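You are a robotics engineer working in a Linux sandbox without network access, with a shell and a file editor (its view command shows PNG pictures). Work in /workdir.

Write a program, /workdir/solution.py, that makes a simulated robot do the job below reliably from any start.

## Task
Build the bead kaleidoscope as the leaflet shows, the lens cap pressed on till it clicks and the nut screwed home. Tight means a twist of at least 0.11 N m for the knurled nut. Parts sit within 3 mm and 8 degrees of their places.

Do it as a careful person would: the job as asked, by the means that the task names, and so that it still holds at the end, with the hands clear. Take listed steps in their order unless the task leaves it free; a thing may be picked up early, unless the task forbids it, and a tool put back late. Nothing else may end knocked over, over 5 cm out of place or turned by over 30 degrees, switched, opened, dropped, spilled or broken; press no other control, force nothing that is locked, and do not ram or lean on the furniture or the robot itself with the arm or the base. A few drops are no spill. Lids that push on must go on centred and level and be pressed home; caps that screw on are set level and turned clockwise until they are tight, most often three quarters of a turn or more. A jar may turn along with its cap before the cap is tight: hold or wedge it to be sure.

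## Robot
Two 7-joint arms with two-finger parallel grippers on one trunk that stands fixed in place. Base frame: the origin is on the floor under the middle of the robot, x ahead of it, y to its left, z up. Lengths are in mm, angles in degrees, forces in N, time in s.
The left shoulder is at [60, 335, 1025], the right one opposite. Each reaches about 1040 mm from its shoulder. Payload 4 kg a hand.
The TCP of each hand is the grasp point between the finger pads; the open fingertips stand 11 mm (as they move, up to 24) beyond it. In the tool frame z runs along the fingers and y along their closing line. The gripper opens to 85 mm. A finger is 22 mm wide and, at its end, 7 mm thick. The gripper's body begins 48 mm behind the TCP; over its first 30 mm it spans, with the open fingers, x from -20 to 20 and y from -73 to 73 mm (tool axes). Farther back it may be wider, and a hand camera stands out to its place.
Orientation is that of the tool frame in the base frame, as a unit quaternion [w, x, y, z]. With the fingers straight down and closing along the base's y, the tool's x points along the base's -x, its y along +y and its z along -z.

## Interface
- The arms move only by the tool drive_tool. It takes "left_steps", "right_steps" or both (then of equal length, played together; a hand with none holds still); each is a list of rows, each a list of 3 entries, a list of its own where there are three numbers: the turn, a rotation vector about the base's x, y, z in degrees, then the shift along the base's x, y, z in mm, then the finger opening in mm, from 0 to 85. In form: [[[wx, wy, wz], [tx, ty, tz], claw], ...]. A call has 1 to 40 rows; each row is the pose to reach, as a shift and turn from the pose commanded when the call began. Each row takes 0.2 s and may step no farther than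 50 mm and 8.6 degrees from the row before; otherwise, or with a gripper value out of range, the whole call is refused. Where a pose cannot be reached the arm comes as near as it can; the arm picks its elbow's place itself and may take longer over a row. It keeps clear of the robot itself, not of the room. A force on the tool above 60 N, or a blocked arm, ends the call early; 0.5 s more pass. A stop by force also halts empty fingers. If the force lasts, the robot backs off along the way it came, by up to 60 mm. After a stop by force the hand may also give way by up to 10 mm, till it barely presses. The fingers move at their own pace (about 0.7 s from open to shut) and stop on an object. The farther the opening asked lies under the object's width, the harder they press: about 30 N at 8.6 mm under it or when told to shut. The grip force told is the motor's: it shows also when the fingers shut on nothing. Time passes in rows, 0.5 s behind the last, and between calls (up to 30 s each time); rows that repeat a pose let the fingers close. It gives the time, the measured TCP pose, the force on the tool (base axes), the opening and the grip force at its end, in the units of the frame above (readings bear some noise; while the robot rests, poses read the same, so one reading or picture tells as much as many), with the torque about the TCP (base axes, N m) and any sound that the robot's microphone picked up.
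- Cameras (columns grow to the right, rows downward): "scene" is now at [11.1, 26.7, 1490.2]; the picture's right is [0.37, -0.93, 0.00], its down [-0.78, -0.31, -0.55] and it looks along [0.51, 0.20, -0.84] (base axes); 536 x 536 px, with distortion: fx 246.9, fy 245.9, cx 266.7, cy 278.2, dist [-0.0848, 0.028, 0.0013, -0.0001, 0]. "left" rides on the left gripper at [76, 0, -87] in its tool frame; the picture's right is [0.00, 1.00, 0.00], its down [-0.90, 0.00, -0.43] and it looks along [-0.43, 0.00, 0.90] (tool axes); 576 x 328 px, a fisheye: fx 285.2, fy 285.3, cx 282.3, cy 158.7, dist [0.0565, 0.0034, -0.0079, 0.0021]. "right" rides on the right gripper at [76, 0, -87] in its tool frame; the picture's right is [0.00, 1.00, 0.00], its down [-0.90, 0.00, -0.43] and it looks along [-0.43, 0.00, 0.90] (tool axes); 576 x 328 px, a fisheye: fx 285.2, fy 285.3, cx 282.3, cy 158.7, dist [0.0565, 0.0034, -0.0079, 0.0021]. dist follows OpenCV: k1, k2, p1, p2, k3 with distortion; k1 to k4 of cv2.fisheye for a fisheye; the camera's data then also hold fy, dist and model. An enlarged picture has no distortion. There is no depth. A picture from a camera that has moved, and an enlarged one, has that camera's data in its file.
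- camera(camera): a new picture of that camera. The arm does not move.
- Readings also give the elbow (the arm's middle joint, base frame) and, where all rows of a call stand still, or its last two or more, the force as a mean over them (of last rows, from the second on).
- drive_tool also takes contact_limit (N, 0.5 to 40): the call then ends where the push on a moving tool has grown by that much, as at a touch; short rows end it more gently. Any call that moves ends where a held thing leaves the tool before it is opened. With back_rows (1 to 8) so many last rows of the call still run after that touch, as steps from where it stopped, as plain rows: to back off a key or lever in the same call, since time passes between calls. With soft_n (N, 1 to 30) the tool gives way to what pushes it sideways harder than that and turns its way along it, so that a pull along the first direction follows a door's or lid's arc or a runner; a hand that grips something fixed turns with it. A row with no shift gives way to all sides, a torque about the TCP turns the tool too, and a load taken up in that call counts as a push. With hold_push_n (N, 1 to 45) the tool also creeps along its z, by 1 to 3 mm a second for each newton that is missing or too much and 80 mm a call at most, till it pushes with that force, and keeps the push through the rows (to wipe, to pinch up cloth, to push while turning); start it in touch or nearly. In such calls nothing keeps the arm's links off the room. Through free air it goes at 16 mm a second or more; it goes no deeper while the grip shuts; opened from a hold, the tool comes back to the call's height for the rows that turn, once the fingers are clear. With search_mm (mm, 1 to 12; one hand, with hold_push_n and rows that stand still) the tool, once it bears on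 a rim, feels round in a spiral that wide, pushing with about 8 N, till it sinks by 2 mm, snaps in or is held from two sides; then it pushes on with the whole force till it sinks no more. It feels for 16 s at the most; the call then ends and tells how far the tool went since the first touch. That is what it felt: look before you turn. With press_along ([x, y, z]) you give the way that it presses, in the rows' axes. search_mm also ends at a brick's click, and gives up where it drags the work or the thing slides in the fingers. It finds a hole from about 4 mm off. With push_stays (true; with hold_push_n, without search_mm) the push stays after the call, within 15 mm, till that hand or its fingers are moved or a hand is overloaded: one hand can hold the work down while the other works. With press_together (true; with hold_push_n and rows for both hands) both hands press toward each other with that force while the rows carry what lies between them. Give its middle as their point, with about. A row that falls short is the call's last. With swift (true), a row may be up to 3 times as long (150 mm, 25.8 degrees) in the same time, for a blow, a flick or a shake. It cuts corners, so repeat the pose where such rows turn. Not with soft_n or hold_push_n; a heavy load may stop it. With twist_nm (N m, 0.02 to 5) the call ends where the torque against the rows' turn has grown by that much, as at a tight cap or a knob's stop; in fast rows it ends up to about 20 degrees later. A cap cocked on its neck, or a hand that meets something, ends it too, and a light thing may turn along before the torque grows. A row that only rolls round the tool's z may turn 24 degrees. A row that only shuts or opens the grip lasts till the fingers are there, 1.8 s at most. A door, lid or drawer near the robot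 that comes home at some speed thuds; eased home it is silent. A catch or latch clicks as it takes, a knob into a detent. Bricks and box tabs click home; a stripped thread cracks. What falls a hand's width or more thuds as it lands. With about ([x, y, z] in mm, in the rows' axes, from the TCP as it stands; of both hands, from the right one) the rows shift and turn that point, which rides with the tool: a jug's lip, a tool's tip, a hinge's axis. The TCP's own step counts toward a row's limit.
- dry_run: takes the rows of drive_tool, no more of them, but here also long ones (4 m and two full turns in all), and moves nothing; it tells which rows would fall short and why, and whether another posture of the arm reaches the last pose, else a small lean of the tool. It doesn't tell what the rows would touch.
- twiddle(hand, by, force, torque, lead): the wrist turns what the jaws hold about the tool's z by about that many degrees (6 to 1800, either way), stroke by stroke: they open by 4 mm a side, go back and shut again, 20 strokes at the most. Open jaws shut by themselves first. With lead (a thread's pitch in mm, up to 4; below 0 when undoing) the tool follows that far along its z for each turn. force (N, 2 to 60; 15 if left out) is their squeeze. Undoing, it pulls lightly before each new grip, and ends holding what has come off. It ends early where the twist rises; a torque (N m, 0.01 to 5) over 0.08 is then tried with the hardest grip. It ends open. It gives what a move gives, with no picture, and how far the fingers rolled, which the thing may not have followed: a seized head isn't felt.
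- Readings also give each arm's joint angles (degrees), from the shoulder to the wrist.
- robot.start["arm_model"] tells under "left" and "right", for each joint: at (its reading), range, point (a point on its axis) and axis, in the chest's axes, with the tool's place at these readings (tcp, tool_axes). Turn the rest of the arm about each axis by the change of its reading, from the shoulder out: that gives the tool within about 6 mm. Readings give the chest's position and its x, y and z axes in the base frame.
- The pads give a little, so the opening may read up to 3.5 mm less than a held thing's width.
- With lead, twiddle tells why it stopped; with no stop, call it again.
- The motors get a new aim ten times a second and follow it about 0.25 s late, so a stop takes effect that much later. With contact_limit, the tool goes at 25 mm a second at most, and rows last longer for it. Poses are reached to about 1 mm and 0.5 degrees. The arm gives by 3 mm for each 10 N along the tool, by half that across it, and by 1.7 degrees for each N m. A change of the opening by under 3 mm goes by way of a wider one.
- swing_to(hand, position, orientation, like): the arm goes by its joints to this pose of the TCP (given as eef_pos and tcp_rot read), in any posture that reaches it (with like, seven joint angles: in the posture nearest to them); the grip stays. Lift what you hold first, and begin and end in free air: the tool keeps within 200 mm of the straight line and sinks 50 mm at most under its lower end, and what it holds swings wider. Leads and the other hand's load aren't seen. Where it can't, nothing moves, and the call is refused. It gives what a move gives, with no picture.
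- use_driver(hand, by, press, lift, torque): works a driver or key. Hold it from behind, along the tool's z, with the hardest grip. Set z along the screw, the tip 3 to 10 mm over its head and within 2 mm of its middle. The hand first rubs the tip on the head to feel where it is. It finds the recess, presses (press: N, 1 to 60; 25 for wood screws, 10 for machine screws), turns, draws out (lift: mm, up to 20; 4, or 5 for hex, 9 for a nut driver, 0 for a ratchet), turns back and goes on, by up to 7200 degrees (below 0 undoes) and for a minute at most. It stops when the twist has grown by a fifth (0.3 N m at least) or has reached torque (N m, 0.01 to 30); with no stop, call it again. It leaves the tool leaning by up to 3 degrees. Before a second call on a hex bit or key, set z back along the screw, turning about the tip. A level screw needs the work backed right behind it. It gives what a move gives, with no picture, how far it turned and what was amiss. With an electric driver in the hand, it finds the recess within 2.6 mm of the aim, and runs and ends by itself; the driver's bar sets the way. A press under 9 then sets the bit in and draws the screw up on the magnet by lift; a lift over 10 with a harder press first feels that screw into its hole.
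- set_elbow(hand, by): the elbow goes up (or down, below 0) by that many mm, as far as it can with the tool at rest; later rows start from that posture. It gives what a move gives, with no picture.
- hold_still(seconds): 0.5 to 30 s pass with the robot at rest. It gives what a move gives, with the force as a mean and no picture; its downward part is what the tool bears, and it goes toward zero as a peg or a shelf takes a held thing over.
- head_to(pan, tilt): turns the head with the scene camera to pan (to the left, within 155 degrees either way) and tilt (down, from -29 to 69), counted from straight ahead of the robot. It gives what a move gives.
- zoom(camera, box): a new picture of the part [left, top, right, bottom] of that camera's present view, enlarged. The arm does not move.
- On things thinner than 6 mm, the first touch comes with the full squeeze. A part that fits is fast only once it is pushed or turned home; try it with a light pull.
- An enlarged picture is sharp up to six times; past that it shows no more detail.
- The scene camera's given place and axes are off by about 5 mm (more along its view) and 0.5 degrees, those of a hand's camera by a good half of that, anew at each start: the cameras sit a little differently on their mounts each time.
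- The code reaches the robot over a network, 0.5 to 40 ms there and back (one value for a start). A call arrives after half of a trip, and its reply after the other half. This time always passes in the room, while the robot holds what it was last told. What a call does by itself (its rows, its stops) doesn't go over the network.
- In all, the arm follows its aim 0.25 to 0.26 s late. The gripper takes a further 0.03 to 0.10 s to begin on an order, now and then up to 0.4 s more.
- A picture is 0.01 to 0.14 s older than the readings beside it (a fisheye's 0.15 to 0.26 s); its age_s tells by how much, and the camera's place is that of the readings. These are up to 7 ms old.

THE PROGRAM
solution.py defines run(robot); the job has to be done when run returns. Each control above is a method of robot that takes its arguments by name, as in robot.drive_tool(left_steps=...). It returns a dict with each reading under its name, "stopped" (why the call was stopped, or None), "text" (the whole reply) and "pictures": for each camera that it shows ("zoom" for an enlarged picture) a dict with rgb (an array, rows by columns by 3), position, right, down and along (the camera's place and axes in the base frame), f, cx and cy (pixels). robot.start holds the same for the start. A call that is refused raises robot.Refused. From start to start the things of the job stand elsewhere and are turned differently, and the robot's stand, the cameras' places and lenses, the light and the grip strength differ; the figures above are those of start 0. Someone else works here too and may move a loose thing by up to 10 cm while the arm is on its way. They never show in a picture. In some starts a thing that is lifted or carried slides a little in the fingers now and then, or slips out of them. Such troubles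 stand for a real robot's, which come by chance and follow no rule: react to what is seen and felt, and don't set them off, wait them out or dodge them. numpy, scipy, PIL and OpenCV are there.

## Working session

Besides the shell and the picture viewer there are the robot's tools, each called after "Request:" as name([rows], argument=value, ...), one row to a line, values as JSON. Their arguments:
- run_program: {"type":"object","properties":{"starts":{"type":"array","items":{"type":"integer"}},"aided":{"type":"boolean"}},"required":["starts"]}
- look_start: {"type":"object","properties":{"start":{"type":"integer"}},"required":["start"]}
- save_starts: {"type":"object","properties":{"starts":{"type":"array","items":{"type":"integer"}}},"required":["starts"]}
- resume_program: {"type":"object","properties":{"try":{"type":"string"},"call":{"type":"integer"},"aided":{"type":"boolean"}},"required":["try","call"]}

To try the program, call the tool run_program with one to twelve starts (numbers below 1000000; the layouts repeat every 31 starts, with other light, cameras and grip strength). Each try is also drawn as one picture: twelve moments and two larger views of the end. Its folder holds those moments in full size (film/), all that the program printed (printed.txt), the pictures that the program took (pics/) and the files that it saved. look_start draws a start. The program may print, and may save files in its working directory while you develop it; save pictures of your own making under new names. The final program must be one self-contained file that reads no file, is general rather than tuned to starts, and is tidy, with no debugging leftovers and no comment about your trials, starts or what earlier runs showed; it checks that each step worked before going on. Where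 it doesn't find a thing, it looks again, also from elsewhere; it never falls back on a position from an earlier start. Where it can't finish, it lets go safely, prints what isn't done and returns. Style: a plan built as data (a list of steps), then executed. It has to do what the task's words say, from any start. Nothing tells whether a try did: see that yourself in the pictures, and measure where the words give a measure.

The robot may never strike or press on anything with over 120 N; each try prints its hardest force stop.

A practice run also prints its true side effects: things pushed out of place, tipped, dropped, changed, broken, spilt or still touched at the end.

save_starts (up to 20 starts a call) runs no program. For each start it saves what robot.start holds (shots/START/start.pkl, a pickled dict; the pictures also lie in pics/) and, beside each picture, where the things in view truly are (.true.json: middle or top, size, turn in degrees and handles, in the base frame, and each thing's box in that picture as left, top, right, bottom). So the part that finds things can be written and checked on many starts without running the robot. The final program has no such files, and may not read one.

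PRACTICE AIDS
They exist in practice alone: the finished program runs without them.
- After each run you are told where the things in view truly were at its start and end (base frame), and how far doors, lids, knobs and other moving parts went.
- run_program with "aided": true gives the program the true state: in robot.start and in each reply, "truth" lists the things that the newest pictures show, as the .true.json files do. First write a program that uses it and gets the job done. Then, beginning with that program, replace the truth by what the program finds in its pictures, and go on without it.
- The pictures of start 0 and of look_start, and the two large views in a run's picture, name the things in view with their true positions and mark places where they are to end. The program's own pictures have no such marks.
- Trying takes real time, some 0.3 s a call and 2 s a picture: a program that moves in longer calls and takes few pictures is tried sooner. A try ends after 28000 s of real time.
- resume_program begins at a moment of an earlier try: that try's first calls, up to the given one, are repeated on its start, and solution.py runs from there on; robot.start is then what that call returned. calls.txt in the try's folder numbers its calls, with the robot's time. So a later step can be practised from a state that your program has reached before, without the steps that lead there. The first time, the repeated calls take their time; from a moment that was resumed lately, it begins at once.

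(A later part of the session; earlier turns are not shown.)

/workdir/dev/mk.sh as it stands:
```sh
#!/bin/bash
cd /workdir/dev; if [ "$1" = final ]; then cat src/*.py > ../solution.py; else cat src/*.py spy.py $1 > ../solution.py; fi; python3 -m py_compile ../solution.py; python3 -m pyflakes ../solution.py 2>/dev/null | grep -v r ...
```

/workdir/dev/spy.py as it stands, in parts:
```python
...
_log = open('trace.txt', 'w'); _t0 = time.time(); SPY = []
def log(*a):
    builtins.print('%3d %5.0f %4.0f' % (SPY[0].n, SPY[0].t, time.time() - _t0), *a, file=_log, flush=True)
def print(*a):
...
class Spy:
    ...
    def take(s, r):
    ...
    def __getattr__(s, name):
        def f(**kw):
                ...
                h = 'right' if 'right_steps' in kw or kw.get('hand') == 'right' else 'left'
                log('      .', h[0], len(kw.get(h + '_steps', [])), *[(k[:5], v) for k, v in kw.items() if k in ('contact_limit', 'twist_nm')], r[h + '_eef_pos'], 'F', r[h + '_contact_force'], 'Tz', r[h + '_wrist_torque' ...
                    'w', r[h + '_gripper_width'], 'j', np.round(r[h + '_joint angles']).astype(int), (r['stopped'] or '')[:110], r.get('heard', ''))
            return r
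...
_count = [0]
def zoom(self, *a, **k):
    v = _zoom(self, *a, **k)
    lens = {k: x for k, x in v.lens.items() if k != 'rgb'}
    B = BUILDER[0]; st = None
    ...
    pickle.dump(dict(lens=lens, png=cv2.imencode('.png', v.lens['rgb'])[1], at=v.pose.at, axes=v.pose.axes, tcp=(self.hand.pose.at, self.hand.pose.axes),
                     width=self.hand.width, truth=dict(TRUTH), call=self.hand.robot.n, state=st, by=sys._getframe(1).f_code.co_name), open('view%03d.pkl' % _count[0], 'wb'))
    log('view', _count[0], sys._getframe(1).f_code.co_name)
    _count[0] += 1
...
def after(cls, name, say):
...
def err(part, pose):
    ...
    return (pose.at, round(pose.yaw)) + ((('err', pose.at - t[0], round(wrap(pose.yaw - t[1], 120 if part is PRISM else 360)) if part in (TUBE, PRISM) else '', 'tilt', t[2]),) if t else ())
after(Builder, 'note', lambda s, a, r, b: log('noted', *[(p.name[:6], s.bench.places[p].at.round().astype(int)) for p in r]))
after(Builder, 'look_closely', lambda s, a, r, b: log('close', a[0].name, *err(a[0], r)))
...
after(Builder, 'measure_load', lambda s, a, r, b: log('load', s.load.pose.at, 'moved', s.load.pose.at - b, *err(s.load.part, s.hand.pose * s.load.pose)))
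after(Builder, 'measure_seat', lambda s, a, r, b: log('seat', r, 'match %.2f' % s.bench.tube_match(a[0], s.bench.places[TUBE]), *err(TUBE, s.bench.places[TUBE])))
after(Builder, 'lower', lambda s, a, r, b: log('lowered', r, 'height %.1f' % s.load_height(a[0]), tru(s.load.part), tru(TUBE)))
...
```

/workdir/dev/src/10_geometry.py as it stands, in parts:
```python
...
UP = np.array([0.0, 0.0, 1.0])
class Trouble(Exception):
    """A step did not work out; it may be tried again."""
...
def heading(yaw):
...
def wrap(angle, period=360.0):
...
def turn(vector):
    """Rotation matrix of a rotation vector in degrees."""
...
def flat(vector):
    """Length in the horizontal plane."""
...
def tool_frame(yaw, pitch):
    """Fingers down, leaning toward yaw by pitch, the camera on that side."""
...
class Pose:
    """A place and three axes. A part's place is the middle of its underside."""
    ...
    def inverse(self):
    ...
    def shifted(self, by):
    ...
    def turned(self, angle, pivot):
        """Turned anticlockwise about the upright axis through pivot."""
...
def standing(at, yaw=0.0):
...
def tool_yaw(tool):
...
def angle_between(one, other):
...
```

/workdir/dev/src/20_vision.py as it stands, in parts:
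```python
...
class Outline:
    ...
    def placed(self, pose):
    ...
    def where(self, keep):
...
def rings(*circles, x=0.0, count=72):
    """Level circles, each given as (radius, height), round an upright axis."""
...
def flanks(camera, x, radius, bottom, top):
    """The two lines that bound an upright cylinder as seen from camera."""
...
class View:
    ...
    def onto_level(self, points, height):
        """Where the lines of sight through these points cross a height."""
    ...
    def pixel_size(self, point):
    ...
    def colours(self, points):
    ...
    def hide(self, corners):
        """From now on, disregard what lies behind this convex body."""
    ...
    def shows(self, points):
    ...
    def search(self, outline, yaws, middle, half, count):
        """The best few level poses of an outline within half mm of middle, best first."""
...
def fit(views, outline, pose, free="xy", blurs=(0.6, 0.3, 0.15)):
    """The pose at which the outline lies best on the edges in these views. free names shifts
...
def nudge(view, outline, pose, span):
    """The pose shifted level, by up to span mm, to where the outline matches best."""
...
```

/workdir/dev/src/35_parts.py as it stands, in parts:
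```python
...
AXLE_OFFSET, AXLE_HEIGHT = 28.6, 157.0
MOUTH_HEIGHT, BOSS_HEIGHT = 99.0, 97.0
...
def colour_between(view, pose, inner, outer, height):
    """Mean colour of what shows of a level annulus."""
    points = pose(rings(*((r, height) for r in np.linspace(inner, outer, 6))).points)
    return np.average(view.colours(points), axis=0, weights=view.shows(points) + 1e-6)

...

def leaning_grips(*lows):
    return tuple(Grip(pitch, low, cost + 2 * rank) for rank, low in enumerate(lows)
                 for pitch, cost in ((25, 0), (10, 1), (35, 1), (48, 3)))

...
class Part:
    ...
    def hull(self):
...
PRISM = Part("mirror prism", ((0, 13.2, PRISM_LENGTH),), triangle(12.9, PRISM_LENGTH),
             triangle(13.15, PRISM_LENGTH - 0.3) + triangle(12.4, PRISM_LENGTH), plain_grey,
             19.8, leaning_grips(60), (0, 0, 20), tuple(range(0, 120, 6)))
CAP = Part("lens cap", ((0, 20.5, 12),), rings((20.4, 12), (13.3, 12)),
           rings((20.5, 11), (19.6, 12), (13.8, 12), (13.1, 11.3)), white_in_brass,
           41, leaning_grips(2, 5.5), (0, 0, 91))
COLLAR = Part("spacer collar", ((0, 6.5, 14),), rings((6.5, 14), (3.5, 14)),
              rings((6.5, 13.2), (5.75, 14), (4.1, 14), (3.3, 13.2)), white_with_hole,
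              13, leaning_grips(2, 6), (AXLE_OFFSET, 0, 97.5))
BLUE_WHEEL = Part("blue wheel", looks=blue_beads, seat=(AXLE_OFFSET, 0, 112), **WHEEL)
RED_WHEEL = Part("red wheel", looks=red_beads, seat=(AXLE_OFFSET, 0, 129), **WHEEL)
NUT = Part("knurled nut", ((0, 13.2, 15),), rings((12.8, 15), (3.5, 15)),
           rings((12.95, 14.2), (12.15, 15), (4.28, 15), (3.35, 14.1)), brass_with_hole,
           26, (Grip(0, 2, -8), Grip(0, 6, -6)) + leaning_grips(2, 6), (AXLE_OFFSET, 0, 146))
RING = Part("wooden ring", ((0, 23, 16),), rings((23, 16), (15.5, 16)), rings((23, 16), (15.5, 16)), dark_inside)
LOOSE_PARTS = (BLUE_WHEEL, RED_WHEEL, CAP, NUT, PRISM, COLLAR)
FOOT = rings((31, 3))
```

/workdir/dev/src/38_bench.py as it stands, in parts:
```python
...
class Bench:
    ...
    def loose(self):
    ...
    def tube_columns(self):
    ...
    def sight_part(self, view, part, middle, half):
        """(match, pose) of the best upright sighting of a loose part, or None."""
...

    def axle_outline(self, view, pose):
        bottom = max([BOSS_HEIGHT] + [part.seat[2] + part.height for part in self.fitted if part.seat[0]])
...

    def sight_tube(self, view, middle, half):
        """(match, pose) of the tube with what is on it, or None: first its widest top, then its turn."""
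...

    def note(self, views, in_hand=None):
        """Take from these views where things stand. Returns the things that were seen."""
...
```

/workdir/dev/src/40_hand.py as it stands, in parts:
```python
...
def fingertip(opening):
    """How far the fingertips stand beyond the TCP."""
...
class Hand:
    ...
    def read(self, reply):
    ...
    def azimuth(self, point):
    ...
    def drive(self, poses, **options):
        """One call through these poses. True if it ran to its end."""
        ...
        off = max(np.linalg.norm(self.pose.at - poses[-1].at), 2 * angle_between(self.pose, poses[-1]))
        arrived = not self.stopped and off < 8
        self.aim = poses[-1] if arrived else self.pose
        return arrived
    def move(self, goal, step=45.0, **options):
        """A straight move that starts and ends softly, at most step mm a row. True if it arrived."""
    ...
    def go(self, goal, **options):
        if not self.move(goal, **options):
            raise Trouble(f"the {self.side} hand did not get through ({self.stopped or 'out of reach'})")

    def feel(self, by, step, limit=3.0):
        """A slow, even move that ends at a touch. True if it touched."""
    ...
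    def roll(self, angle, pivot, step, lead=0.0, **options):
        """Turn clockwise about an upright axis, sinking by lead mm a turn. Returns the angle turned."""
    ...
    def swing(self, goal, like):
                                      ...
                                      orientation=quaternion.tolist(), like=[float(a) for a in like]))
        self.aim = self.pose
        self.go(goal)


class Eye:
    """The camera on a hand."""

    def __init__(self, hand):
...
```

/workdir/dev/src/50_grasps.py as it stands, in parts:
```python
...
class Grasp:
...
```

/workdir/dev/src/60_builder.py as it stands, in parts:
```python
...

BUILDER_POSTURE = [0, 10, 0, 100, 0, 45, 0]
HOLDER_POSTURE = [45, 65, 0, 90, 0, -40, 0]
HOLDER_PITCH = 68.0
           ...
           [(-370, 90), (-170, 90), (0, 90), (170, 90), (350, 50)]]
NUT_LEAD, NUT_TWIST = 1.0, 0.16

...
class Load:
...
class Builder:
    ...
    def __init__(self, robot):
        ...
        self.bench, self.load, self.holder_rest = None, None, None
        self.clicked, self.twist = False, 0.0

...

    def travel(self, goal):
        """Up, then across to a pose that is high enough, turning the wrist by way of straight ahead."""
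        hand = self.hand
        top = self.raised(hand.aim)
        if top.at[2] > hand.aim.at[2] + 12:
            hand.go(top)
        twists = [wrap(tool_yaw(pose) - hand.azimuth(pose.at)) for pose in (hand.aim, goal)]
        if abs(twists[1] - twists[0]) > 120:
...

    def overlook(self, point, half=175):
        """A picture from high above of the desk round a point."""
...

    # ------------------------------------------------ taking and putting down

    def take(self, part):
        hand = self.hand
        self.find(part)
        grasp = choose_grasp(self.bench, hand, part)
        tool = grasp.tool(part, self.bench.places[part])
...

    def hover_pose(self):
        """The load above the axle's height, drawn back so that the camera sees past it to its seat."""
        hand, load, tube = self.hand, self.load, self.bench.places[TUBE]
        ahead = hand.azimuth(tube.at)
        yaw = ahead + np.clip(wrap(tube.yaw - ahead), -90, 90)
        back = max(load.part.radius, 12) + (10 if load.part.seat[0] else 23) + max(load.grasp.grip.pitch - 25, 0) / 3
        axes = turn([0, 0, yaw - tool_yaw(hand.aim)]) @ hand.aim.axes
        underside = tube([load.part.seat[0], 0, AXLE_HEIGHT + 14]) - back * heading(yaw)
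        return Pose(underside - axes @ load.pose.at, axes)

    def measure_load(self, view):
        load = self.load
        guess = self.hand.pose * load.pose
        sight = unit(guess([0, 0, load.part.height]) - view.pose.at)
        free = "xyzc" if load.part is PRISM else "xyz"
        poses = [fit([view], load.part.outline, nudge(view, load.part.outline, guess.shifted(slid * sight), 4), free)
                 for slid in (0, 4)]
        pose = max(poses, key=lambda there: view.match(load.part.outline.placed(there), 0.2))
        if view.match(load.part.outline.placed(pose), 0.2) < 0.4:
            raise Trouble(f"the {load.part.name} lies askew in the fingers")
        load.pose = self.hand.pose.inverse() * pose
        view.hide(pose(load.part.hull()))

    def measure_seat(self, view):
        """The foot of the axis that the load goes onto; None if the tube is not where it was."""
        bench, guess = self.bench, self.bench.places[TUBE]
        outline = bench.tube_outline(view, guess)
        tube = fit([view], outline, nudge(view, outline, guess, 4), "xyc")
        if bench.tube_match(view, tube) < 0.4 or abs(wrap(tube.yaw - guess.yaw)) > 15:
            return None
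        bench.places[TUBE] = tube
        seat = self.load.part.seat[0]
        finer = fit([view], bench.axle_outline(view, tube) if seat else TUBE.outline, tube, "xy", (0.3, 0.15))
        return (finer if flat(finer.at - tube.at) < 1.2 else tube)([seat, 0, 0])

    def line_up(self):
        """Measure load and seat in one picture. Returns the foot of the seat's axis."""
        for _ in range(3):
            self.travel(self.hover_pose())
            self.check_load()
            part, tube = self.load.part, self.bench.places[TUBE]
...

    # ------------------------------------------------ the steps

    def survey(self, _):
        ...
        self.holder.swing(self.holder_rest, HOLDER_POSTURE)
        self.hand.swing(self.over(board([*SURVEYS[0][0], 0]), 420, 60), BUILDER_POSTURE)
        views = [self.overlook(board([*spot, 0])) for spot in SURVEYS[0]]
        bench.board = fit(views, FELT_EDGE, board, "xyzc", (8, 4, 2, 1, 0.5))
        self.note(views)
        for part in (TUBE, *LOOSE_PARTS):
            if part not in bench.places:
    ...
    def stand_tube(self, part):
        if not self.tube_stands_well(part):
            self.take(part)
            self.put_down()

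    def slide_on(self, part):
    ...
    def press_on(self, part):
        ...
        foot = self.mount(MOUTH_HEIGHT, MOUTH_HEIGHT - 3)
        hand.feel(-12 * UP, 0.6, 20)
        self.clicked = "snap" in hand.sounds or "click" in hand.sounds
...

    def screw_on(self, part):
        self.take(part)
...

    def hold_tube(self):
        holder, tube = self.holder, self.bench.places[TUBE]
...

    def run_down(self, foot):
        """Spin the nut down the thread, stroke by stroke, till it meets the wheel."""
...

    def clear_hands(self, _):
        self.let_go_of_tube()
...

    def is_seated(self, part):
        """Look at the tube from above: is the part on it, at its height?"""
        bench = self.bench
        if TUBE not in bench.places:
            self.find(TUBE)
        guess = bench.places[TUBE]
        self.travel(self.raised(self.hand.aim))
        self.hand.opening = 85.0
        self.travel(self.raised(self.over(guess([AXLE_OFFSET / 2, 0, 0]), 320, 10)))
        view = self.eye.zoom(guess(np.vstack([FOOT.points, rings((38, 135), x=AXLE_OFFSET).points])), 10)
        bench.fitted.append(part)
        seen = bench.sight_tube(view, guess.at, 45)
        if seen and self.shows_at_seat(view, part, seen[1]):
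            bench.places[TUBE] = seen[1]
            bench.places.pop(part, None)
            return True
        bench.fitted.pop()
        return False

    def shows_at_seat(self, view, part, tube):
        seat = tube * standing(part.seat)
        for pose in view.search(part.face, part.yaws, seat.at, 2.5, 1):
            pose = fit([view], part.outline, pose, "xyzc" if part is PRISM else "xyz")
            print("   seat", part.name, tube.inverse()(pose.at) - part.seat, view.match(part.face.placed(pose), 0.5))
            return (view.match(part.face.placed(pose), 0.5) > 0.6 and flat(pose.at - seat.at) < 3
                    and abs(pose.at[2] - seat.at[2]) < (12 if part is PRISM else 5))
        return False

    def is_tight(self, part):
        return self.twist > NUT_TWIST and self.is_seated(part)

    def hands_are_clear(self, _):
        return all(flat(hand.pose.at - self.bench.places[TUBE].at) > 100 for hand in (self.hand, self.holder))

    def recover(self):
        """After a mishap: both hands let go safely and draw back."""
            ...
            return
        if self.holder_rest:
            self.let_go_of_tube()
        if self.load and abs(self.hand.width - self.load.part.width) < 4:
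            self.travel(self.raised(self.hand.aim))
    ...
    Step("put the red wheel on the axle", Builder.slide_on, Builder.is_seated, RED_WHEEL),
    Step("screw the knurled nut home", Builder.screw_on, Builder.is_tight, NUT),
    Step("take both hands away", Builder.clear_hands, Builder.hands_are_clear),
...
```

View /workdir/pics/m.png

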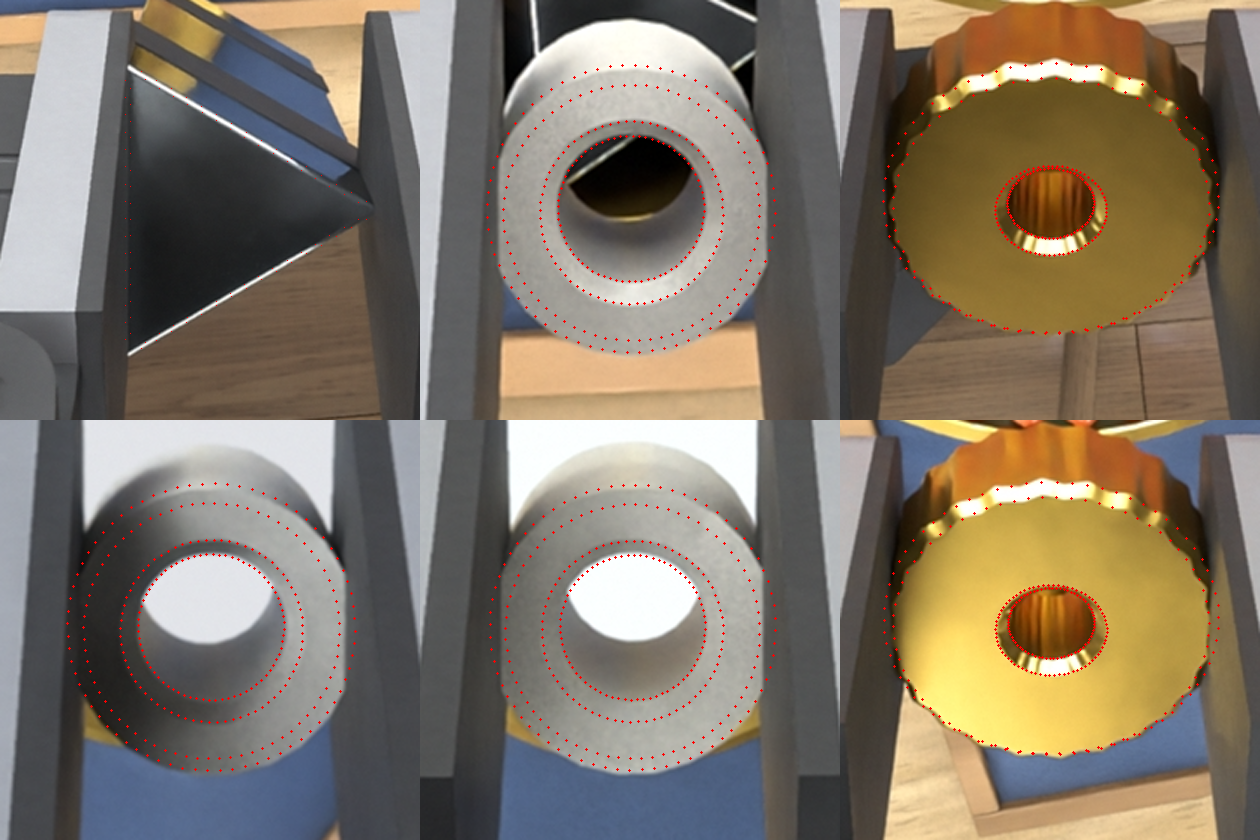

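```bash
cd /workdir/dev; python3 - <<'EOF'
import re
def sub(path, old, new):
    s=open(path).read(); assert s.count(old)==1, (path, old, s.count(old)); open(path,'w').write(s.replace(old,new))
P='src/35_parts.py'
sub(P,'rings((6.5, 13.2), (5.75, 14), (4.1, 14), (3.3, 13.2))','rings((6.5, 14), (4.1, 14), (3.3, 13.2), (3.3, 0.8))')
sub(P,'((25, 0), (10, 1), (35, 1), (48, 3))','((36, 0), (25, 1), (10, 2.5), (48, 3))')
sub(P,'''def leaning_grips(*lows):
''','''def leaning_grips(*lows):
    """Best is the lean at which the camera looks straight down on the held part."""
''')
sub(P,'''    """Mean colour of what shows of a level annulus."""
    points = pose(rings(*((r, height) for r in np.linspace(inner, outer, 6))).points)
    return np.average(view.colours(points), axis=0, weights=view.shows(points) + 1e-6)''','''    """Mean colour of what shows of a level annulus."""
    points = pose(rings(*((r, height) for r in np.linspace(inner, outer, 6))).points)
    return np.average(view.colours(points), axis=0, weights=view.shows(points) + 1e-6)''')

H='src/40_hand.py'
sub(H,'''        arrived = not self.stopped and off < 8
''','''        arrived = not self.stopped and (off < 3.5 or np.linalg.norm(self.force) > 6)
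''')
sub(H,'''        if not self.move(goal, **options):
            raise''','''        if not (self.move(goal, **options) or not self.stopped and self.move(goal, **options)):
            raise''')
sub(H,'''        self.aim = self.pose
        self.go(goal)
''','''        self.aim = self.pose
        self.go(goal)

    def swing_elbow_up(self, goal):
        ahead = self.azimuth(goal.at)
        self.swing(goal, [-ahead, 20, 0, 100, 0, 45, wrap(ahead - tool_yaw(goal))])
''')

B='src/38_bench.py'
s=open(B).read()
a=s.index('    def axle_outline'); b=s.index('    def sight_tube')
s=s[:a]+'''    def unhidden(self, view, pose, outline):
        """What the tube and the parts on it leave in sight of an outline in the tube's frame."""
        camera, points = pose.inverse()(view.pose.at), outline.points
        keep = np.ones(len(points), bool)
        for x, radius, top in self.tube_columns():
            under = top - points[:, 2]
            crossing = points + (camera - points) * (under / (camera[2] - points[:, 2]))[:, None]
            keep &= (under < 3.5) | (flat(crossing - [x, 0, 0]) > radius - 0.3)
        return outline.where(keep)

    def axle_outline(self, view, pose):
        """What shows of the axle and of the topmost part on it, in the tube's frame."""
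        outline, bottom = rings((6, BOSS_HEIGHT), x=AXLE_OFFSET, count=40), BOSS_HEIGHT
        for part in self.fitted:
            if part.seat[0]:
                outline, bottom = part.face.placed(standing(part.seat)), part.seat[2] + part.height
        if bottom < AXLE_HEIGHT:
            outline += rings((1.9, AXLE_HEIGHT), (2.8, AXLE_HEIGHT - 1), x=AXLE_OFFSET, count=24)
            outline += flanks(pose.inverse()(view.pose.at), AXLE_OFFSET, 2.9, bottom, AXLE_HEIGHT - 1)
        return self.unhidden(view, pose, outline)

    def tube_outline(self, view, pose):
        """What shows of the tube and the parts on it, in the tube's frame."""
        outline = FOOT + (CAP.outline.placed(standing(CAP.seat)) if CAP in self.fitted else TUBE.outline)
        if NUT in self.fitted:
            outline += RED_WHEEL.face.placed(standing(RED_WHEEL.seat))
        return self.unhidden(view, pose, outline) + self.axle_outline(view, pose)

    def tube_match(self, view, pose):
        return view.match(self.tube_outline(view, pose).placed(pose), 0.5)

'''+s[b:]
a=s.index('    def note(')
s=s[:a]+'''    def mask(self, view, part):
        """Keep a known thing from being taken for another one in this view."""
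        for x, radius, top in self.tube_columns() if part is TUBE else part.columns:
            view.hide(self.places[part](rings((0.7 * radius, top), x=x, count=12).points))

    def note(self, views, parts):
        """Take from these views where these things stand. Returns those that were seen."""
        seen = []
        for part in (TUBE, *LOOSE_PARTS, RING):
            sightings = []
            for view in views if part in parts else ():
                middle = view.onto_level(view.pose([0, 0, 100]), self.board.at[2])
                half = 0.6 * view.pixel_size(middle) * view.rgb.shape[0]
                sightings.append(self.sight_tube(view, middle, half) if part is TUBE
                                 else self.sight_part(view, part, middle, half))
            if any(sightings):
                self.places[part] = max(filter(None, sightings), key=lambda seen: seen[0])[1]
                seen.append(part)
            for view in views if any(sightings) or part is TUBE and TUBE in self.places else ():
                self.mask(view, part)
        return seen
'''
open(B,'w').write(s)
EOF
python3 - <<'EOF'
s=open('/workdir/dev/src/60_builder.py').read()
def rep(a,b,new):
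    global s
    i=s.index(a); j=s.index(b,i); s=s[:i]+new+s[j:]
def sub(old,new):
    global s
    assert s.count(old)==1,(old,s.count(old)); s=s.replace(old,new)
sub('BUILDER_POSTURE = [0, 10, 0, 100, 0, 45, 0]\n','')
sub('NUT_LEAD, NUT_TWIST = 1.0, 0.16','NUT_LEAD, NUT_TWIST, NUT_STROKE = 1.0, 0.16, 280.0')
sub('self.clicked, self.twist = False, 0.0','self.clicked, self.twist, self.nut_axis = False, 0.0, None')
rep('    def overlook(','    # ------------------------------------------------ taking','''    def look_down(self, tool, points, margin):
        """Go to a high pose and take a picture that holds these points."""
        hand = self.hand
        self.travel(self.raised(hand.aim))
        if not self.load:
            hand.opening = 85.0
        self.travel(self.raised(tool))
        if abs(hand.joints[2]) > 55:
            hand.swing_elbow_up(hand.aim)
        view = self.eye.zoom(points, margin)
        if self.load:
            view.hide((hand.pose * self.load.pose)(self.load.part.hull()))
        return view

    def overlook(self, point, half=175, behind=60):
        """A picture from high above of the desk round a point."""
        tool = self.over(point, 420, behind)
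        return self.look_down(tool, point + half * np.array([heading(tool_yaw(tool) + a) for a in range(0, 360, 90)]), 0)

    def look_at_tube(self, behind):
        """A picture from above the tube, in which the axle stands out against the felt."""
        tube = self.bench.places[TUBE]
        return self.look_down(self.over(tube([-behind, 0, 0]), 320, 0),
                              tube((FOOT + rings((38, 135), x=AXLE_OFFSET)).points), 10)

    def note(self, views, wanted):
        """Update the places of the loose parts and of the wanted thing. True if that was seen."""
        parts = [part for part in self.bench.loose() if not self.load or part is not self.load.part]
        return wanted in self.bench.note(views, parts + [wanted] + [RING] * (RING not in self.bench.places))

    def find(self, part):
        """Look where the part was last seen, then everywhere else."""
        bench = self.bench
        behind = 0 if part is TUBE and BLUE_WHEEL not in bench.fitted else 60
        for _ in range(3):
            if part in bench.places and self.note([self.overlook(bench.places[part].at, 140, behind)], part):
                return
            bench.places.pop(part, None)
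            if not any(self.note([self.overlook(bench.board([*spot, 0]))], part)
                       for survey in SURVEYS for spot in survey):
                break
        raise Trouble(f"the {part.name} is nowhere to be seen")

    def locate_tube(self):
        """The tube's exact pose, wherever it has got to."""
        bench = self.bench
        for _ in range(2):
            if TUBE in bench.places:
                view = self.look_at_tube(45 if CAP in bench.fitted else 10)
                seen = bench.sight_tube(view, bench.places[TUBE].at, 45)
                if seen:
                    bench.places[TUBE] = seen[1]
                    return seen[1]
            self.find(TUBE)
        raise Trouble("the tube cannot be made out")

    def look_closely(self, part):
        """The part's exact pose, from just above it."""
        guess = self.bench.places[part]
        view = self.eye.zoom(guess(part.hull()), 22)
        if part is TUBE:
            pose = nudge(view, TUBE.outline, guess, 6)
            seen = view.match(TUBE.outline.placed(pose), 0.5) > 0.5
        else:
            seen, pose = self.bench.sight_part(view, part, guess.at, 10) or (False, None)
        if not seen:
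            self.bench.dismissed.append((part, guess.at))
            raise Trouble(f"the {part.name} is not where it was seen")
        pose = self.bench.places[part] = fit([view], part.outline, pose, "xyc" if part is PRISM else "xy")
        return pose

''')
rep('    def hover_pose(','    # ------------------------------------------------ the steps','''    def hover_pose(self):
        """The load above the axle's height, drawn back so that the camera sees past it to its seat."""
        hand, load, tube = self.hand, self.load, self.bench.places[TUBE]
        ahead = hand.azimuth(tube.at)
        yaw = ahead + np.clip(wrap(tube.yaw - ahead), -90, 90)
        back = max(load.part.radius, 18) + (12 if load.part.seat[0] else 20) + max(load.grasp.grip.pitch - 36, 0) / 3
        axes = turn([0, 0, yaw - tool_yaw(hand.aim)]) @ hand.aim.axes
        underside = tube([load.part.seat[0], 0, AXLE_HEIGHT + 18]) - back * heading(yaw)
        return Pose(underside - axes @ load.pose.at, axes)

    def measure_load(self, view):
        """Where the load sits now; it may have slid down in the fingers."""
        part, guess, options = self.load.part, self.hand.pose * self.load.pose, []
        for slid in np.arange(0, 11, 1.5):
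            pose = nudge(view, part.outline, guess.shifted(-slid * UP), 3.2)
            pose = fit([view], part.outline, pose, "xyc" if part is PRISM else "xy", (0.3, 0.15))
            match = view.match(part.outline.placed(pose), 0.2)
            options.append((match - 0.012 * slid - 0.03 * flat(pose.at - guess.at), pose))
        score, pose = max(options, key=lambda option: option[0])
        if score < 0.25:
            raise Trouble(f"the {part.name} lies askew in the fingers")
        self.load.pose = self.hand.pose.inverse() * pose
        view.hide(pose(part.hull()))

    def measure_seat(self, view):
        """The foot of the axis that the load goes onto; None if the tube is not where it was."""
        guess, seat = self.bench.places[TUBE], self.load.part.seat[0]
        outline = self.bench.axle_outline(view, guess) if seat else TUBE.outline
        tube = fit([view], outline, nudge(view, outline, guess, 5.6), "xy", (0.3, 0.15))
        if view.match(outline.placed(tube), 0.3) < 0.35:
            return None
        self.bench.places[TUBE] = tube
        return tube([seat, 0, 0])

    def line_up(self):
        """Measure load and seat in one picture. Returns the foot of the seat's axis."""
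        for _ in range(3):
            self.travel(self.hover_pose())
            self.check_load()
            part, tube = self.load.part, self.bench.places[TUBE]
            load = (self.hand.pose * self.load.pose)(rings((min(part.radius, 20) + 4, part.height)).points)
            seat = rings((14, AXLE_HEIGHT), (14, BOSS_HEIGHT), x=AXLE_OFFSET) if part.seat[0] else rings((24, MOUTH_HEIGHT))
            view = self.eye.zoom(np.vstack([load, tube(seat.points)]))
            self.measure_load(view)
            foot = self.measure_seat(view)
            if foot is not None:
                return foot
            self.find(TUBE)
        raise Trouble("the tube cannot be made out from close by")

    def load_height(self, foot):
        return (self.hand.pose * self.load.pose).at[2] - foot[2]

    def lower(self, foot, entrance, deep_enough):
        """Bring the load over its seat and down till it rests. True if it got that deep."""
        hand, load = self.hand, self.load
        above = hand.pose.shifted(foot - (hand.pose * load.pose).at)
        hand.go(above.shifted((AXLE_HEIGHT + 16) * UP), step=20)
        hand.move(above.shifted((entrance + 10) * UP), contact_limit=3)
        for _ in range(3):
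            touched = hand.feel((load.part.seat[2] - 4 - self.load_height(foot)) * UP, 1.6)
            self.check_load()
            if not touched or self.load_height(foot) < deep_enough:
                return touched
        slid = self.load_height(foot) - entrance
        if -3 < slid < 12:           # it rests on the entrance, which tells its true height
            load.pose = hand.pose.inverse() * (hand.pose * load.pose).shifted(-slid * UP)
        return False

    def mount(self, entrance, deep_enough):
        for _ in range(3):
            foot = self.line_up()
            if self.lower(foot, entrance, deep_enough):
                return foot
        raise Trouble(f"the {self.load.part.name} does not go into place")

''')
sub('self.hand.swing(self.over(board([*SURVEYS[0][0], 0]), 420, 60), BUILDER_POSTURE)','self.hand.swing_elbow_up(self.over(board([*SURVEYS[0][0], 0]), 420, 60))')
sub('        self.note(views)\n','        self.note(views, TUBE)\n')
sub('''        if not self.tube_stands_well(part):
            self.take(part)
            self.put_down()
''','''        self.locate_tube()
        if not self.tube_stands_well(part):
            self.take(part)
            self.put_down()
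            self.locate_tube()
''')
sub('''        self.find(part)
        grasp = choose''','''        if part is not TUBE:
            self.find(part)
        grasp = choose''')
sub('hand.feel(-12 * UP, 0.6, 20)','hand.feel(-18 * UP, 0.7, 17)')
rep('    def screw_on(','    def hold_tube(','''    def start_nut(self, part):
        """Set the nut on the axle, turn it back, then on by one stroke, and try it with a light pull."""
        hand = self.hand
        self.take(part)
        if self.load.grasp.grip.pitch:
            self.put_down()
            self.take(part)
        self.line_up()
        self.hold_tube()
        self.mount(AXLE_HEIGHT, AXLE_HEIGHT - 2)
        axis = (hand.aim * self.load.pose).at
        hand.roll(wrap(tool_yaw(hand.aim) - hand.azimuth(axis)) - NUT_STROKE / 2, axis, 8)
        hand.roll(NUT_STROKE, axis, 8, NUT_LEAD, twist_nm=0.08)
        if not hand.feel(5 * UP, 0.5):
            raise Trouble("the nut has not caught its thread")
        self.release()
        self.bench.fitted.append(part)
        self.nut_axis = axis

''')
rep('    def run_down(','    def clear_hands(','''    def screw_home(self, part):
        """Spin the nut down the thread, stroke by stroke, till it is tight."""
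        hand = self.hand
        if self.nut_axis is None:
            self.nut_axis = self.locate_tube()(part.seat)
            self.hold_tube()
        ahead = hand.azimuth(self.nut_axis)
        grip = Pose(np.append(self.nut_axis[:2], self.bench.places[TUBE].at[2] + part.seat[2] + fingertip(part.width)),
                    tool_frame(ahead - NUT_STROKE / 2, 0))
        hand.opening = part.width + 14
        if angle_between(hand.aim, grip) > 30:
            self.travel(self.raised(grip))
        for _ in range(14):
            hand.go(grip.turned(tool_yaw(hand.aim) - tool_yaw(grip), grip.at), contact_limit=5)
            hand.roll(wrap(tool_yaw(hand.aim) - ahead) - NUT_STROKE / 2, grip.at, 23)
            hand.set_fingers(part.width - 10)
            if abs(hand.width - part.width) > 4:
                raise Trouble("the fingers did not close on the nut")
            hand.roll(NUT_STROKE, grip.at, 23, NUT_LEAD, twist_nm=0.08)
            tight = hand.stopped and self.tighten()
            hand.set_fingers(part.width + 14)
            if tight:
                return self.let_go_of_tube()
        raise Trouble("the nut turns without getting tight")

    def tighten(self):
        """Turn on by small steps and read the twist. True once it is high enough."""
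        hand = self.hand
        for _ in range(10):
            hand.roll(2.5, hand.aim.at, 1.5)
            twists = []
            for _ in range(3):
                hand.drive([hand.aim])
                twists.append(hand.torque[2])
            self.twist = float(np.mean(twists))
            if self.twist > NUT_TWIST:
                return True
        return False

''')
rep('    def is_seated(','    def hands_are_clear(','''    def is_seated(self, part):
        """Look at the tube from above: is the part on it, at its height?"""
        bench = self.bench
        if part in bench.places:
            return False
        if TUBE not in bench.places:
            self.find(TUBE)
        before = list(bench.fitted)
        for behind in (45, 75):
            view = self.look_at_tube(behind)
            bench.fitted = before + [part] * (part not in before)
            seen = bench.sight_tube(view, bench.places[TUBE].at, 45)
            if seen and self.shows_at_seat(view, part, seen[1]):
                bench.places[TUBE] = seen[1]
                return True
            bench.fitted = before
        return False

    def shows_at_seat(self, view, part, tube):
        seat = tube * standing(part.seat)
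        for pose in view.search(part.face, part.yaws, seat.at, 2.5, 1):
            pose = fit([view], part.face, pose, "xyzc" if part is PRISM else "xyz", (0.5, 0.25))
            match = view.match(part.face.placed(pose), 0.5)
            print("   seat", part.name, tube.inverse()(pose.at) - part.seat, match, part.looks(view, pose))
            return (match > 0.45 and (part.seat[0] or part.looks(view, pose)) and flat(pose.at - seat.at) < 3
                    and abs(pose.at[2] - seat.at[2]) < (14 if part in (PRISM, COLLAR) else 6))
        return False

    def is_started(self, part):
        return part in self.bench.fitted

    def is_tight(self, part):
        return self.twist > NUT_TWIST and self.is_seated(part)

''')
sub('''        if self.holder_rest:
            self.let_go_of_tube()
''','''        self.nut_axis = None
        if self.holder_rest:
            self.let_go_of_tube()
''')
sub('''    Step("screw the knurled nut home", Builder.screw_on, Builder.is_tight, NUT),''','''    Step("start the knurled nut on its thread", Builder.start_nut, Builder.is_started, NUT),
    Step("screw the knurled nut home", Builder.screw_home, Builder.is_tight, NUT, tries=3),''')
sub('''        top = self.raised(hand.aim)
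        if top.at[2] > hand.aim.at[2] + 12:
            hand.go(top)
        twists''','''        self.rise()
        twists''')
sub('''    def travel(self, goal):''','''    def rise(self):
        top = self.raised(self.hand.aim)
        if top.at[2] > self.hand.aim.at[2] + 8:
            self.hand.go(top)

    def travel(self, goal):''')
s=s.replace('self.travel(self.raised(self.hand.aim))','self.rise()').replace('self.travel(self.raised(hand.aim))','self.rise()')
open('/workdir/dev/src/60_builder.py','w').write(s)
p=open('/workdir/dev/spy.py').read()
p=p.replace("after(Builder, 'note', lambda s, a, r, b: log('noted', *[(p.name[:6], s.bench.places[p].at.round().astype(int)) for p in r]))",
"after(Bench, 'note', lambda s, a, r, b: log('noted', *[(p.name[:6], s.places[p].at.round().astype(int)) for p in r]))\nafter(Builder, 'locate_tube', lambda s, a, r, b: log('TUBE', *err(TUBE, r)))")
p=p.replace("'match %.2f' % s.bench.tube_match(a[0], s.bench.places[TUBE])","'match %.2f' % a[0].match((s.bench.axle_outline(a[0], s.bench.places[TUBE]) if s.load.part.seat[0] else TUBE.outline).placed(s.bench.places[TUBE]), .3)")
p=p.replace("by=sys._getframe(1).f_code.co_name)","by=by)").replace("log('view', _count[0], sys._getframe(1).f_code.co_name)","log('view', _count[0], by)").replace("    lens = {k: x","    by = sys._getframe(1).f_code.co_name\n    if by == 'look_down': by = sys._getframe(2).f_code.co_name\n    lens = {k: x")
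p=p.replace("def log(*a):\n    builtins.print('%3d %5.0f %4.0f' % (SPY[0].n, SPY[0].t, time.time() - _t0), *a, file=_log, flush=True)","def log(*a):\n    builtins.print('%3d %4.0f %4.0f' % (SPY[0].n, SPY[0].t, time.time() - _t0), ' '.join(map(str, a)).replace('array', '').replace('np.float64', '').replace(\"'\", '').replace('Grasp(grip=Grip', ''), file=_log, flush=True)")
p=p.replace("log('      .', h[0]","log(' .', h[0]").replace("(r['stopped'] or '')[:110]","(r['stopped'] or '')[8:60]")
open('/workdir/dev/spy.py','w').write(p)
EOF
cat > t3.py <<'EOF'
from lib import *
import types
for v in views(sys.argv[1],['line_up']):
    part,inh=v.load; t=v.tp(part); tt=v.tp(TUBE)
    B=Builder.__new__(Builder); B.bench=v.bench; B.hand=types.SimpleNamespace(pose=v.tcp); B.load=Load(part,inh,None)
    g=v.tcp*inh
    if abs(g.at[2]-t.at[2])>3 and g.at[2]<t.at[2]: continue
    if abs(wrap(B.bench.places[TUBE].yaw-tt.yaw))>8 and not part.seat[0]: pass
    try: B.measure_load(v)
    except Trouble as e: print(e)
    p=v.tcp*B.load.pose
    f=B.measure_seat(v); o=v.bench.axle_outline(v,v.bench.places[TUBE]) if part.seat[0] else TUBE.outline
    print(v.path[-18:-12],v.call,part.name[:6],'load err',(p.at-t.at).round(1),'seat',None if f is None else (f-tt([part.seat[0],0,0])).round(1),'m %.2f'%v.match(o.placed(v.bench.places[TUBE]),.3), None if f is None else 'rel %.1f'%flat(p.at-t.at-f+tt([part.seat[0],0,0])))
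EOF
time python3 t3.py '012_*'
```

```text
start0 39 mirror load err [ 0.2 -0.3  1.5] seat [0.8 0.5 1. ] m 0.89 rel 1.0
start0 70 spacer load err [ 0.2 -0.   0.7] seat [ 3.  -3.3  1. ] m 0.52 rel 4.3
start0 90 blue w load err [0.7 0.2 0.8] seat [0.5 0.6 1. ] m 0.60 rel 0.5
start0 110 red wh load err [-0.   0.1  0.5] seat [-0.7 -0.1  1. ] m 0.66 rel 0.7
start0 130 knurle load err [-0.1  1.2  1.2] seat [1.  1.7 1. ] m 0.73 rel 1.2
start0 136 knurle load err [-0.   1.   0.9] seat [0.9 1.1 1. ] m 0.71 rel 0.9
start1 39 mirror load err [-1.1 -0.7 -1.4] seat [-0.6 -0.2 -1.7] m 0.88 rel 0.7
start1 59 lens c load err [-0.2 -0.4  2.2] seat [-0.6 -0.6 -1.7] m 0.88 rel 0.4
start1 131 spacer load err [-0.6 -0.5 -1.8] seat [-0.9 -0.7 -1.7] m 0.56 rel 0.4
start1 195 blue w load err [-0.2 -0.2 -1.2] seat [-1.1 -1.2 -1.7] m 0.49 rel 1.3
start1 199 blue w load err [-0.4  0.2  0.3] seat [-0.6 -0.7 -1.7] m 0.51 rel 1.0
start1 203 blue w load err [-0.3 -0.4  0.3] seat [-0.2 -0.7 -1.7] m 0.55 rel 0.3
start1 229 blue w load err [-0.6 -0.5 -1.2] seat [-1.1 -0.4 -1.7] m 0.50 rel 0.6
start1 233 blue w load err [ 0.1 -0.6  0.1] seat [-1.2 -0.7 -1.7] m 0.49 rel 1.3
start1 237 blue w load err [-0.3  0.3  0. ] seat [-0.7 -0.9 -1.7] m 0.51 rel 1.2
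start1 263 blue w load err [-0.2 -0.5 -1.6] seat [-1.  -0.5 -1.7] m 0.52 rel 0.8
start1 267 blue w load err [-0.3  0.  -0.7] seat [-1.2 -0.4 -1.7] m 0.44 rel 1.0
start1 271 blue w load err [ 0.1 -0.1  0.7] seat [-1.2 -0.6 -1.7] m 0.52 rel 1.4
start1 297 blue w load err [-0.2  0.5 -1.3] seat [-0.5 -0.7 -1.7] m 0.58 rel 1.3
start1 301 blue w load err [-0.9 -0.6  0.4] seat [-1.3 -0.8 -1.7] m 0.44 rel 0.4
start1 305 blue w load err [-0.2 -0.5  0.1] seat [-1.4 -0.6 -1.7] m 0.45 rel 1.1
start1 331 blue w load err [-0.4 -0.4 -0.7] seat [-1.3 -0.3 -1.7] m 0.50 rel 0.9
start1 335 blue w load err [-0.5  0.2  0.8] seat [-1.1 -0.8 -1.7] m 0.45 rel 1.1
start1 339 blue w load err [ 0.3 -0.6  1.2] seat [-0.9 -0.7 -1.7] m 0.57 rel 1.2
start2 39 mirror load err [-0.6 -0.8  1.4] seat [ 0.1 -0.2  0.8] m 0.79 rel 0.9
start2 59 lens c load err [-0.4  0.2  1.2] seat [0.6 0.2 0.8] m 0.84 rel 0.9
start2 148 spacer load err [-0.3  0.2  0.2] seat [-0.1  0.3  0.8] m 0.53 rel 0.2
start2 197 blue w load err [-0.   0.4  2. ] seat [ 0.  -0.2  0.8] m 0.62 rel 0.6
start2 217 red wh load err [-0.6 -0.1  1. ] seat [-0.4  0.1  0.8] m 0.82 rel 0.3
start2 257 knurle load err [0.7 0.3 0.4] seat [0.9 0.1 0.8] m 0.79 rel 0.3
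start2 263 knurle load err [ 0.6 -0.3  0.6] seat [0.9 0.1 0.8] m 0.77 rel 0.5
start5 39 mirror load err [-0.2 -0.1 -1. ] seat [ 0.6 -0.6 -0.8] m 0.83 rel 0.9
start5 60 lens c load err [-0.1  1.1 -0.8] seat [ 0.2  1.1 -0.8] m 0.88 rel 0.3
start5 65 lens c load err [-0.4  0.8  0.4] seat [-0.   1.  -0.8] m 0.87 rel 0.3
start5 70 lens c load err [0.2 0.6 0.4] seat [ 0.1  1.  -0.8] m 0.90 rel 0.5
start5 97 spacer load err [-0.2 -0.2 -1.1] seat [-18.4  24.5  -0.8] m 0.38 rel 30.7
start5 101 spacer load err [ 0.5 -0.   1.7] seat [-0.2  0.4 -0.8] m 0.60 rel 0.8
start5 105 spacer load err [0.2 0.1 0.6] seat [-0.5  0.1 -0.8] m 0.41 rel 0.7
start5 132 spacer load err [ 0.4 -0.2 -0.1] seat [-0.   0.6 -0.8] m 0.53 rel 0.9
real	0m17.178s
user	0m15.892s
sys	0m1.320s
```

```bash
cd /workdir/dev; sed -i 's/if view.match(outline.placed(tube), 0.3) < 0.35:/if view.match(outline.placed(tube), 0.3) < 0.4:/' src/60_builder.py; ./mk.sh; cat > tr.sh <<'EOF'
#!/bin/bash
# tr.sh RUN_startS [from] [to] [all]
f=/workdir/runs/$1/trace.txt
if [ -n "$4" ]; then awk -v a=${2:-0} -v b=${3:-9999} '$1>=a && $1<=b' $f | cut -c1-190; else grep -v "  \. [lr] \| view \|noted\|Done" $f | awk -v a=${2:-0} -v b=${3:-9999} '$1>=a && $1<=b' | cut -c1-150; fi
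EOF
chmod +x tr.sh
```

```text
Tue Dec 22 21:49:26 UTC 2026
```

Request:
run_program(starts=[0,1,5,6], aided=true)

```text
start 0: the program ran to its end; ended at 786 s after 501 calls; force stops 0; side effects: none; picture: runs/013_start0/film.png
truly, at the start (base frame, mm): kaleidoscope tube middle [697.0, 292.0, 817.0], turned 35.0 degrees; mirror prism middle [635.0, 332.0, 778.0], turned 157.0 degrees; spacer collar middle [710.0, 368.0, 746.0], turned 74.0 degrees; blue bead wheel middle [823.0, 212.0, 747.0], turned 1.0 degrees; red bead wheel middle [741.0, 120.0, 747.0], turned -141.0 degrees; lens cap middle [590.0, 394.0, 745.0], turned 38.0 degrees; knurled nut middle [458.0, 442.0, 746.0], turned 115.0 degrees
truly, at the end (base frame, mm): kaleidoscope tube middle [659.0, 224.0, 817.0], turned 15.0 degrees; mirror prism middle [654.0, 224.0, 798.0], turned 169.0 degrees; spacer collar middle [685.0, 231.0, 844.0], turned 87.0 degrees; blue bead wheel middle [586.0, 353.0, 747.0], turned -18.0 degrees; red bead wheel middle [741.0, 120.0, 747.0], turned -141.0 degrees; lens cap middle [657.0, 224.0, 836.0], turned 44.0 degrees; knurled nut middle [458.0, 442.0, 746.0], turned 115.0 degrees; blue bead board middle [663.0, 325.0, 742.0], turned -47.0 degrees; kaleidoscope leaflet middle [889.0, 490.0, 863.0], turned -39.0 degrees
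121 put the spacer collar on the axle: the spacer collar is nowhere to be seen
154 put the spacer collar on the axle: the spacer collar is nowhere to be seen
189 put the spacer collar on the axle: the spacer collar is nowhere to be seen
246 put the blue wheel on the axle: the tube is nowhere to be seen
307 put the blue wheel on the axle: the tube is nowhere to be seen
368 put the blue wheel on the axle: the tube is nowhere to be seen
431 put the blue wheel on the axle: the tube is nowhere to be seen
494 put the blue wheel on the axle: the tube is nowhere to be seen
501 Not done: put the blue wheel on the axle; put the red wheel on the axle; start the knurled nut on its thread; screw the knurled nut home; take both hands away
twist 0.00 click True wall 3462

start 1: the program ran to its end; ended at 394 s after 246 calls; force stops 0; side effects: none; picture: runs/013_start1/film.png
truly, at the start (base frame, mm): kaleidoscope tube middle [730.0, 286.0, 817.0], turned -28.0 degrees; mirror prism middle [569.0, 420.0, 778.0], turned -25.0 degrees; spacer collar middle [774.0, 338.0, 746.0], turned 73.0 degrees; blue bead wheel middle [657.0, 218.0, 747.0], turned -147.0 degrees; red bead wheel middle [764.0, 124.0, 747.0], turned -174.0 degrees; lens cap middle [726.0, 398.0, 745.0], turned -71.0 degrees; knurled nut middle [676.0, 462.0, 746.0], turned -120.0 degrees; blue bead board middle [672.0, 311.0, 742.0], turned -45.0 degrees
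truly, at the end (base frame, mm): kaleidoscope tube middle [567.0, 309.0, 817.0], turned 25.0 degrees; mirror prism middle [569.0, 309.0, 798.0], turned -4.0 degrees; spacer collar middle [679.0, 343.0, 745.0], turned 125.0 degrees; blue bead wheel middle [657.0, 218.0, 747.0], turned -147.0 degrees; red bead wheel middle [764.0, 124.0, 747.0], turned -174.0 degrees; lens cap middle [566.0, 309.0, 836.0], turned 32.0 degrees; knurled nut middle [676.0, 462.0, 746.0], turned -120.0 degrees; blue bead board middle [672.0, 311.0, 742.0], turned -45.0 degrees
53 press the lens cap on till it clicks: the lens cap is not where it was seen
105 put the spacer collar on the axle: the left hand did not get through (stopped in row 7 (left hand): the held thing left the tool; the commanded pose is now the measured one)
140 put the spacer collar on the axle: the spacer collar is nowhere to be seen
173 put the spacer collar on the axle: the spacer collar is nowhere to be seen
208 put the spacer collar on the axle: the spacer collar is nowhere to be seen
241 put the spacer collar on the axle: the spacer collar is nowhere to be seen
246 Not done: put the spacer collar on the axle; put the blue wheel on the axle; put the red wheel on the axle; start the knurled nut on its thread; screw the knurled nut home; take both hands away
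twist 0.00 click True wall 1582

start 5: the program ran to its end; ended at 464 s after 257 calls; force stops 0; side effects: none; picture: runs/013_start5/film.png
truly, at the start (base frame, mm): kaleidoscope tube middle [679.0, 403.0, 817.0], turned 121.0 degrees; mirror prism middle [596.0, 524.0, 778.0], turned -27.0 degrees; spacer collar middle [627.0, 499.0, 746.0], turned -26.0 degrees; blue bead wheel middle [842.0, 225.0, 747.0], turned -42.0 degrees; red bead wheel middle [782.0, 302.0, 747.0], turned -32.0 degrees; lens cap middle [603.0, 238.0, 745.0], turned 178.0 degrees; knurled nut middle [644.0, 173.0, 746.0], turned 159.0 degrees; blue bead board middle [667.0, 307.0, 742.0], turned -42.0 degrees; kaleidoscope leaflet middle [870.0, 536.0, 863.0], turned -44.0 degrees
truly, at the end (base frame, mm): kaleidoscope tube middle [633.0, 366.0, 817.0], turned 29.0 degrees; mirror prism middle [635.0, 367.0, 798.0], turned 7.0 degrees; spacer collar middle [656.0, 380.0, 844.0], turned -47.0 degrees; blue bead wheel middle [624.0, 244.0, 747.0], turned -31.0 degrees; red bead wheel middle [782.0, 302.0, 747.0], turned -32.0 degrees; lens cap middle [632.0, 366.0, 836.0], turned 177.0 degrees; knurled nut middle [644.0, 173.0, 746.0], turned 159.0 degrees; blue bead board middle [667.0, 307.0, 742.0], turned -42.0 degrees; kaleidoscope leaflet middle [870.0, 536.0, 863.0], turned -44.0 degrees
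101 put the blue wheel on the axle: the blue wheel is not where it was seen
135 put the blue wheel on the axle: the tube is nowhere to be seen
172 put the blue wheel on the axle: the tube is nowhere to be seen
213 put the blue wheel on the axle: the tube is nowhere to be seen
250 put the blue wheel on the axle: the tube is nowhere to be seen
257 Not done: put the blue wheel on the axle; put the red wheel on the axle; start the knurled nut on its thread; screw the knurled nut home; take both hands away
twist 0.00 click True wall 1616

start 6: the program ran to its end; ended at 296 s after 161 calls; force stops 0; side effects: none; picture: runs/013_start6/film.png
truly, at the start (base frame, mm): kaleidoscope tube middle [584.0, 352.0, 817.0], turned 148.0 degrees; mirror prism middle [458.0, 325.0, 769.0], turned -128.0 degrees; spacer collar middle [542.0, 558.0, 746.0], turned -126.0 degrees; blue bead wheel middle [806.0, 255.0, 747.0], turned -45.0 degrees; red bead wheel middle [477.0, 418.0, 747.0], turned 13.0 degrees; lens cap middle [672.0, 454.0, 745.0], turned -71.0 degrees; knurled nut middle [663.0, 380.0, 746.0], turned 28.0 degrees
truly, at the end (base frame, mm): kaleidoscope tube middle [593.0, 290.0, 817.0], turned 33.0 degrees; mirror prism middle [590.0, 286.0, 798.0], turned -113.0 degrees; spacer collar middle [542.0, 558.0, 746.0], turned -126.0 degrees; blue bead wheel middle [806.0, 255.0, 747.0], turned -45.0 degrees; red bead wheel middle [477.0, 418.0, 747.0], turned 13.0 degrees; lens cap middle [592.0, 290.0, 836.0], turned -21.0 degrees; knurled nut middle [663.0, 380.0, 746.0], turned 28.0 degrees; blue bead board middle [636.0, 347.0, 742.0], turned -45.0 degrees
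81 press the lens cap on till it clicks: the lens cap does not go into place
99 press the lens cap on till it clicks: the left hand did not get through (stopped in row 5 (left hand): the held thing left the tool; the commanded pose is now the measured one)
157 press the lens cap on till it clicks: there is no room to take hold of the lens cap
160 press the lens cap on till it clicks: there is no room to take hold of the lens cap
161 Not done: press the lens cap on till it clicks; put the spacer collar on the axle; put the blue wheel on the axle; put the red wheel on the axle; start the knurled nut on its thread; screw the knurled nut home; take both hands away
twist 0.00 click True wall 1024
```

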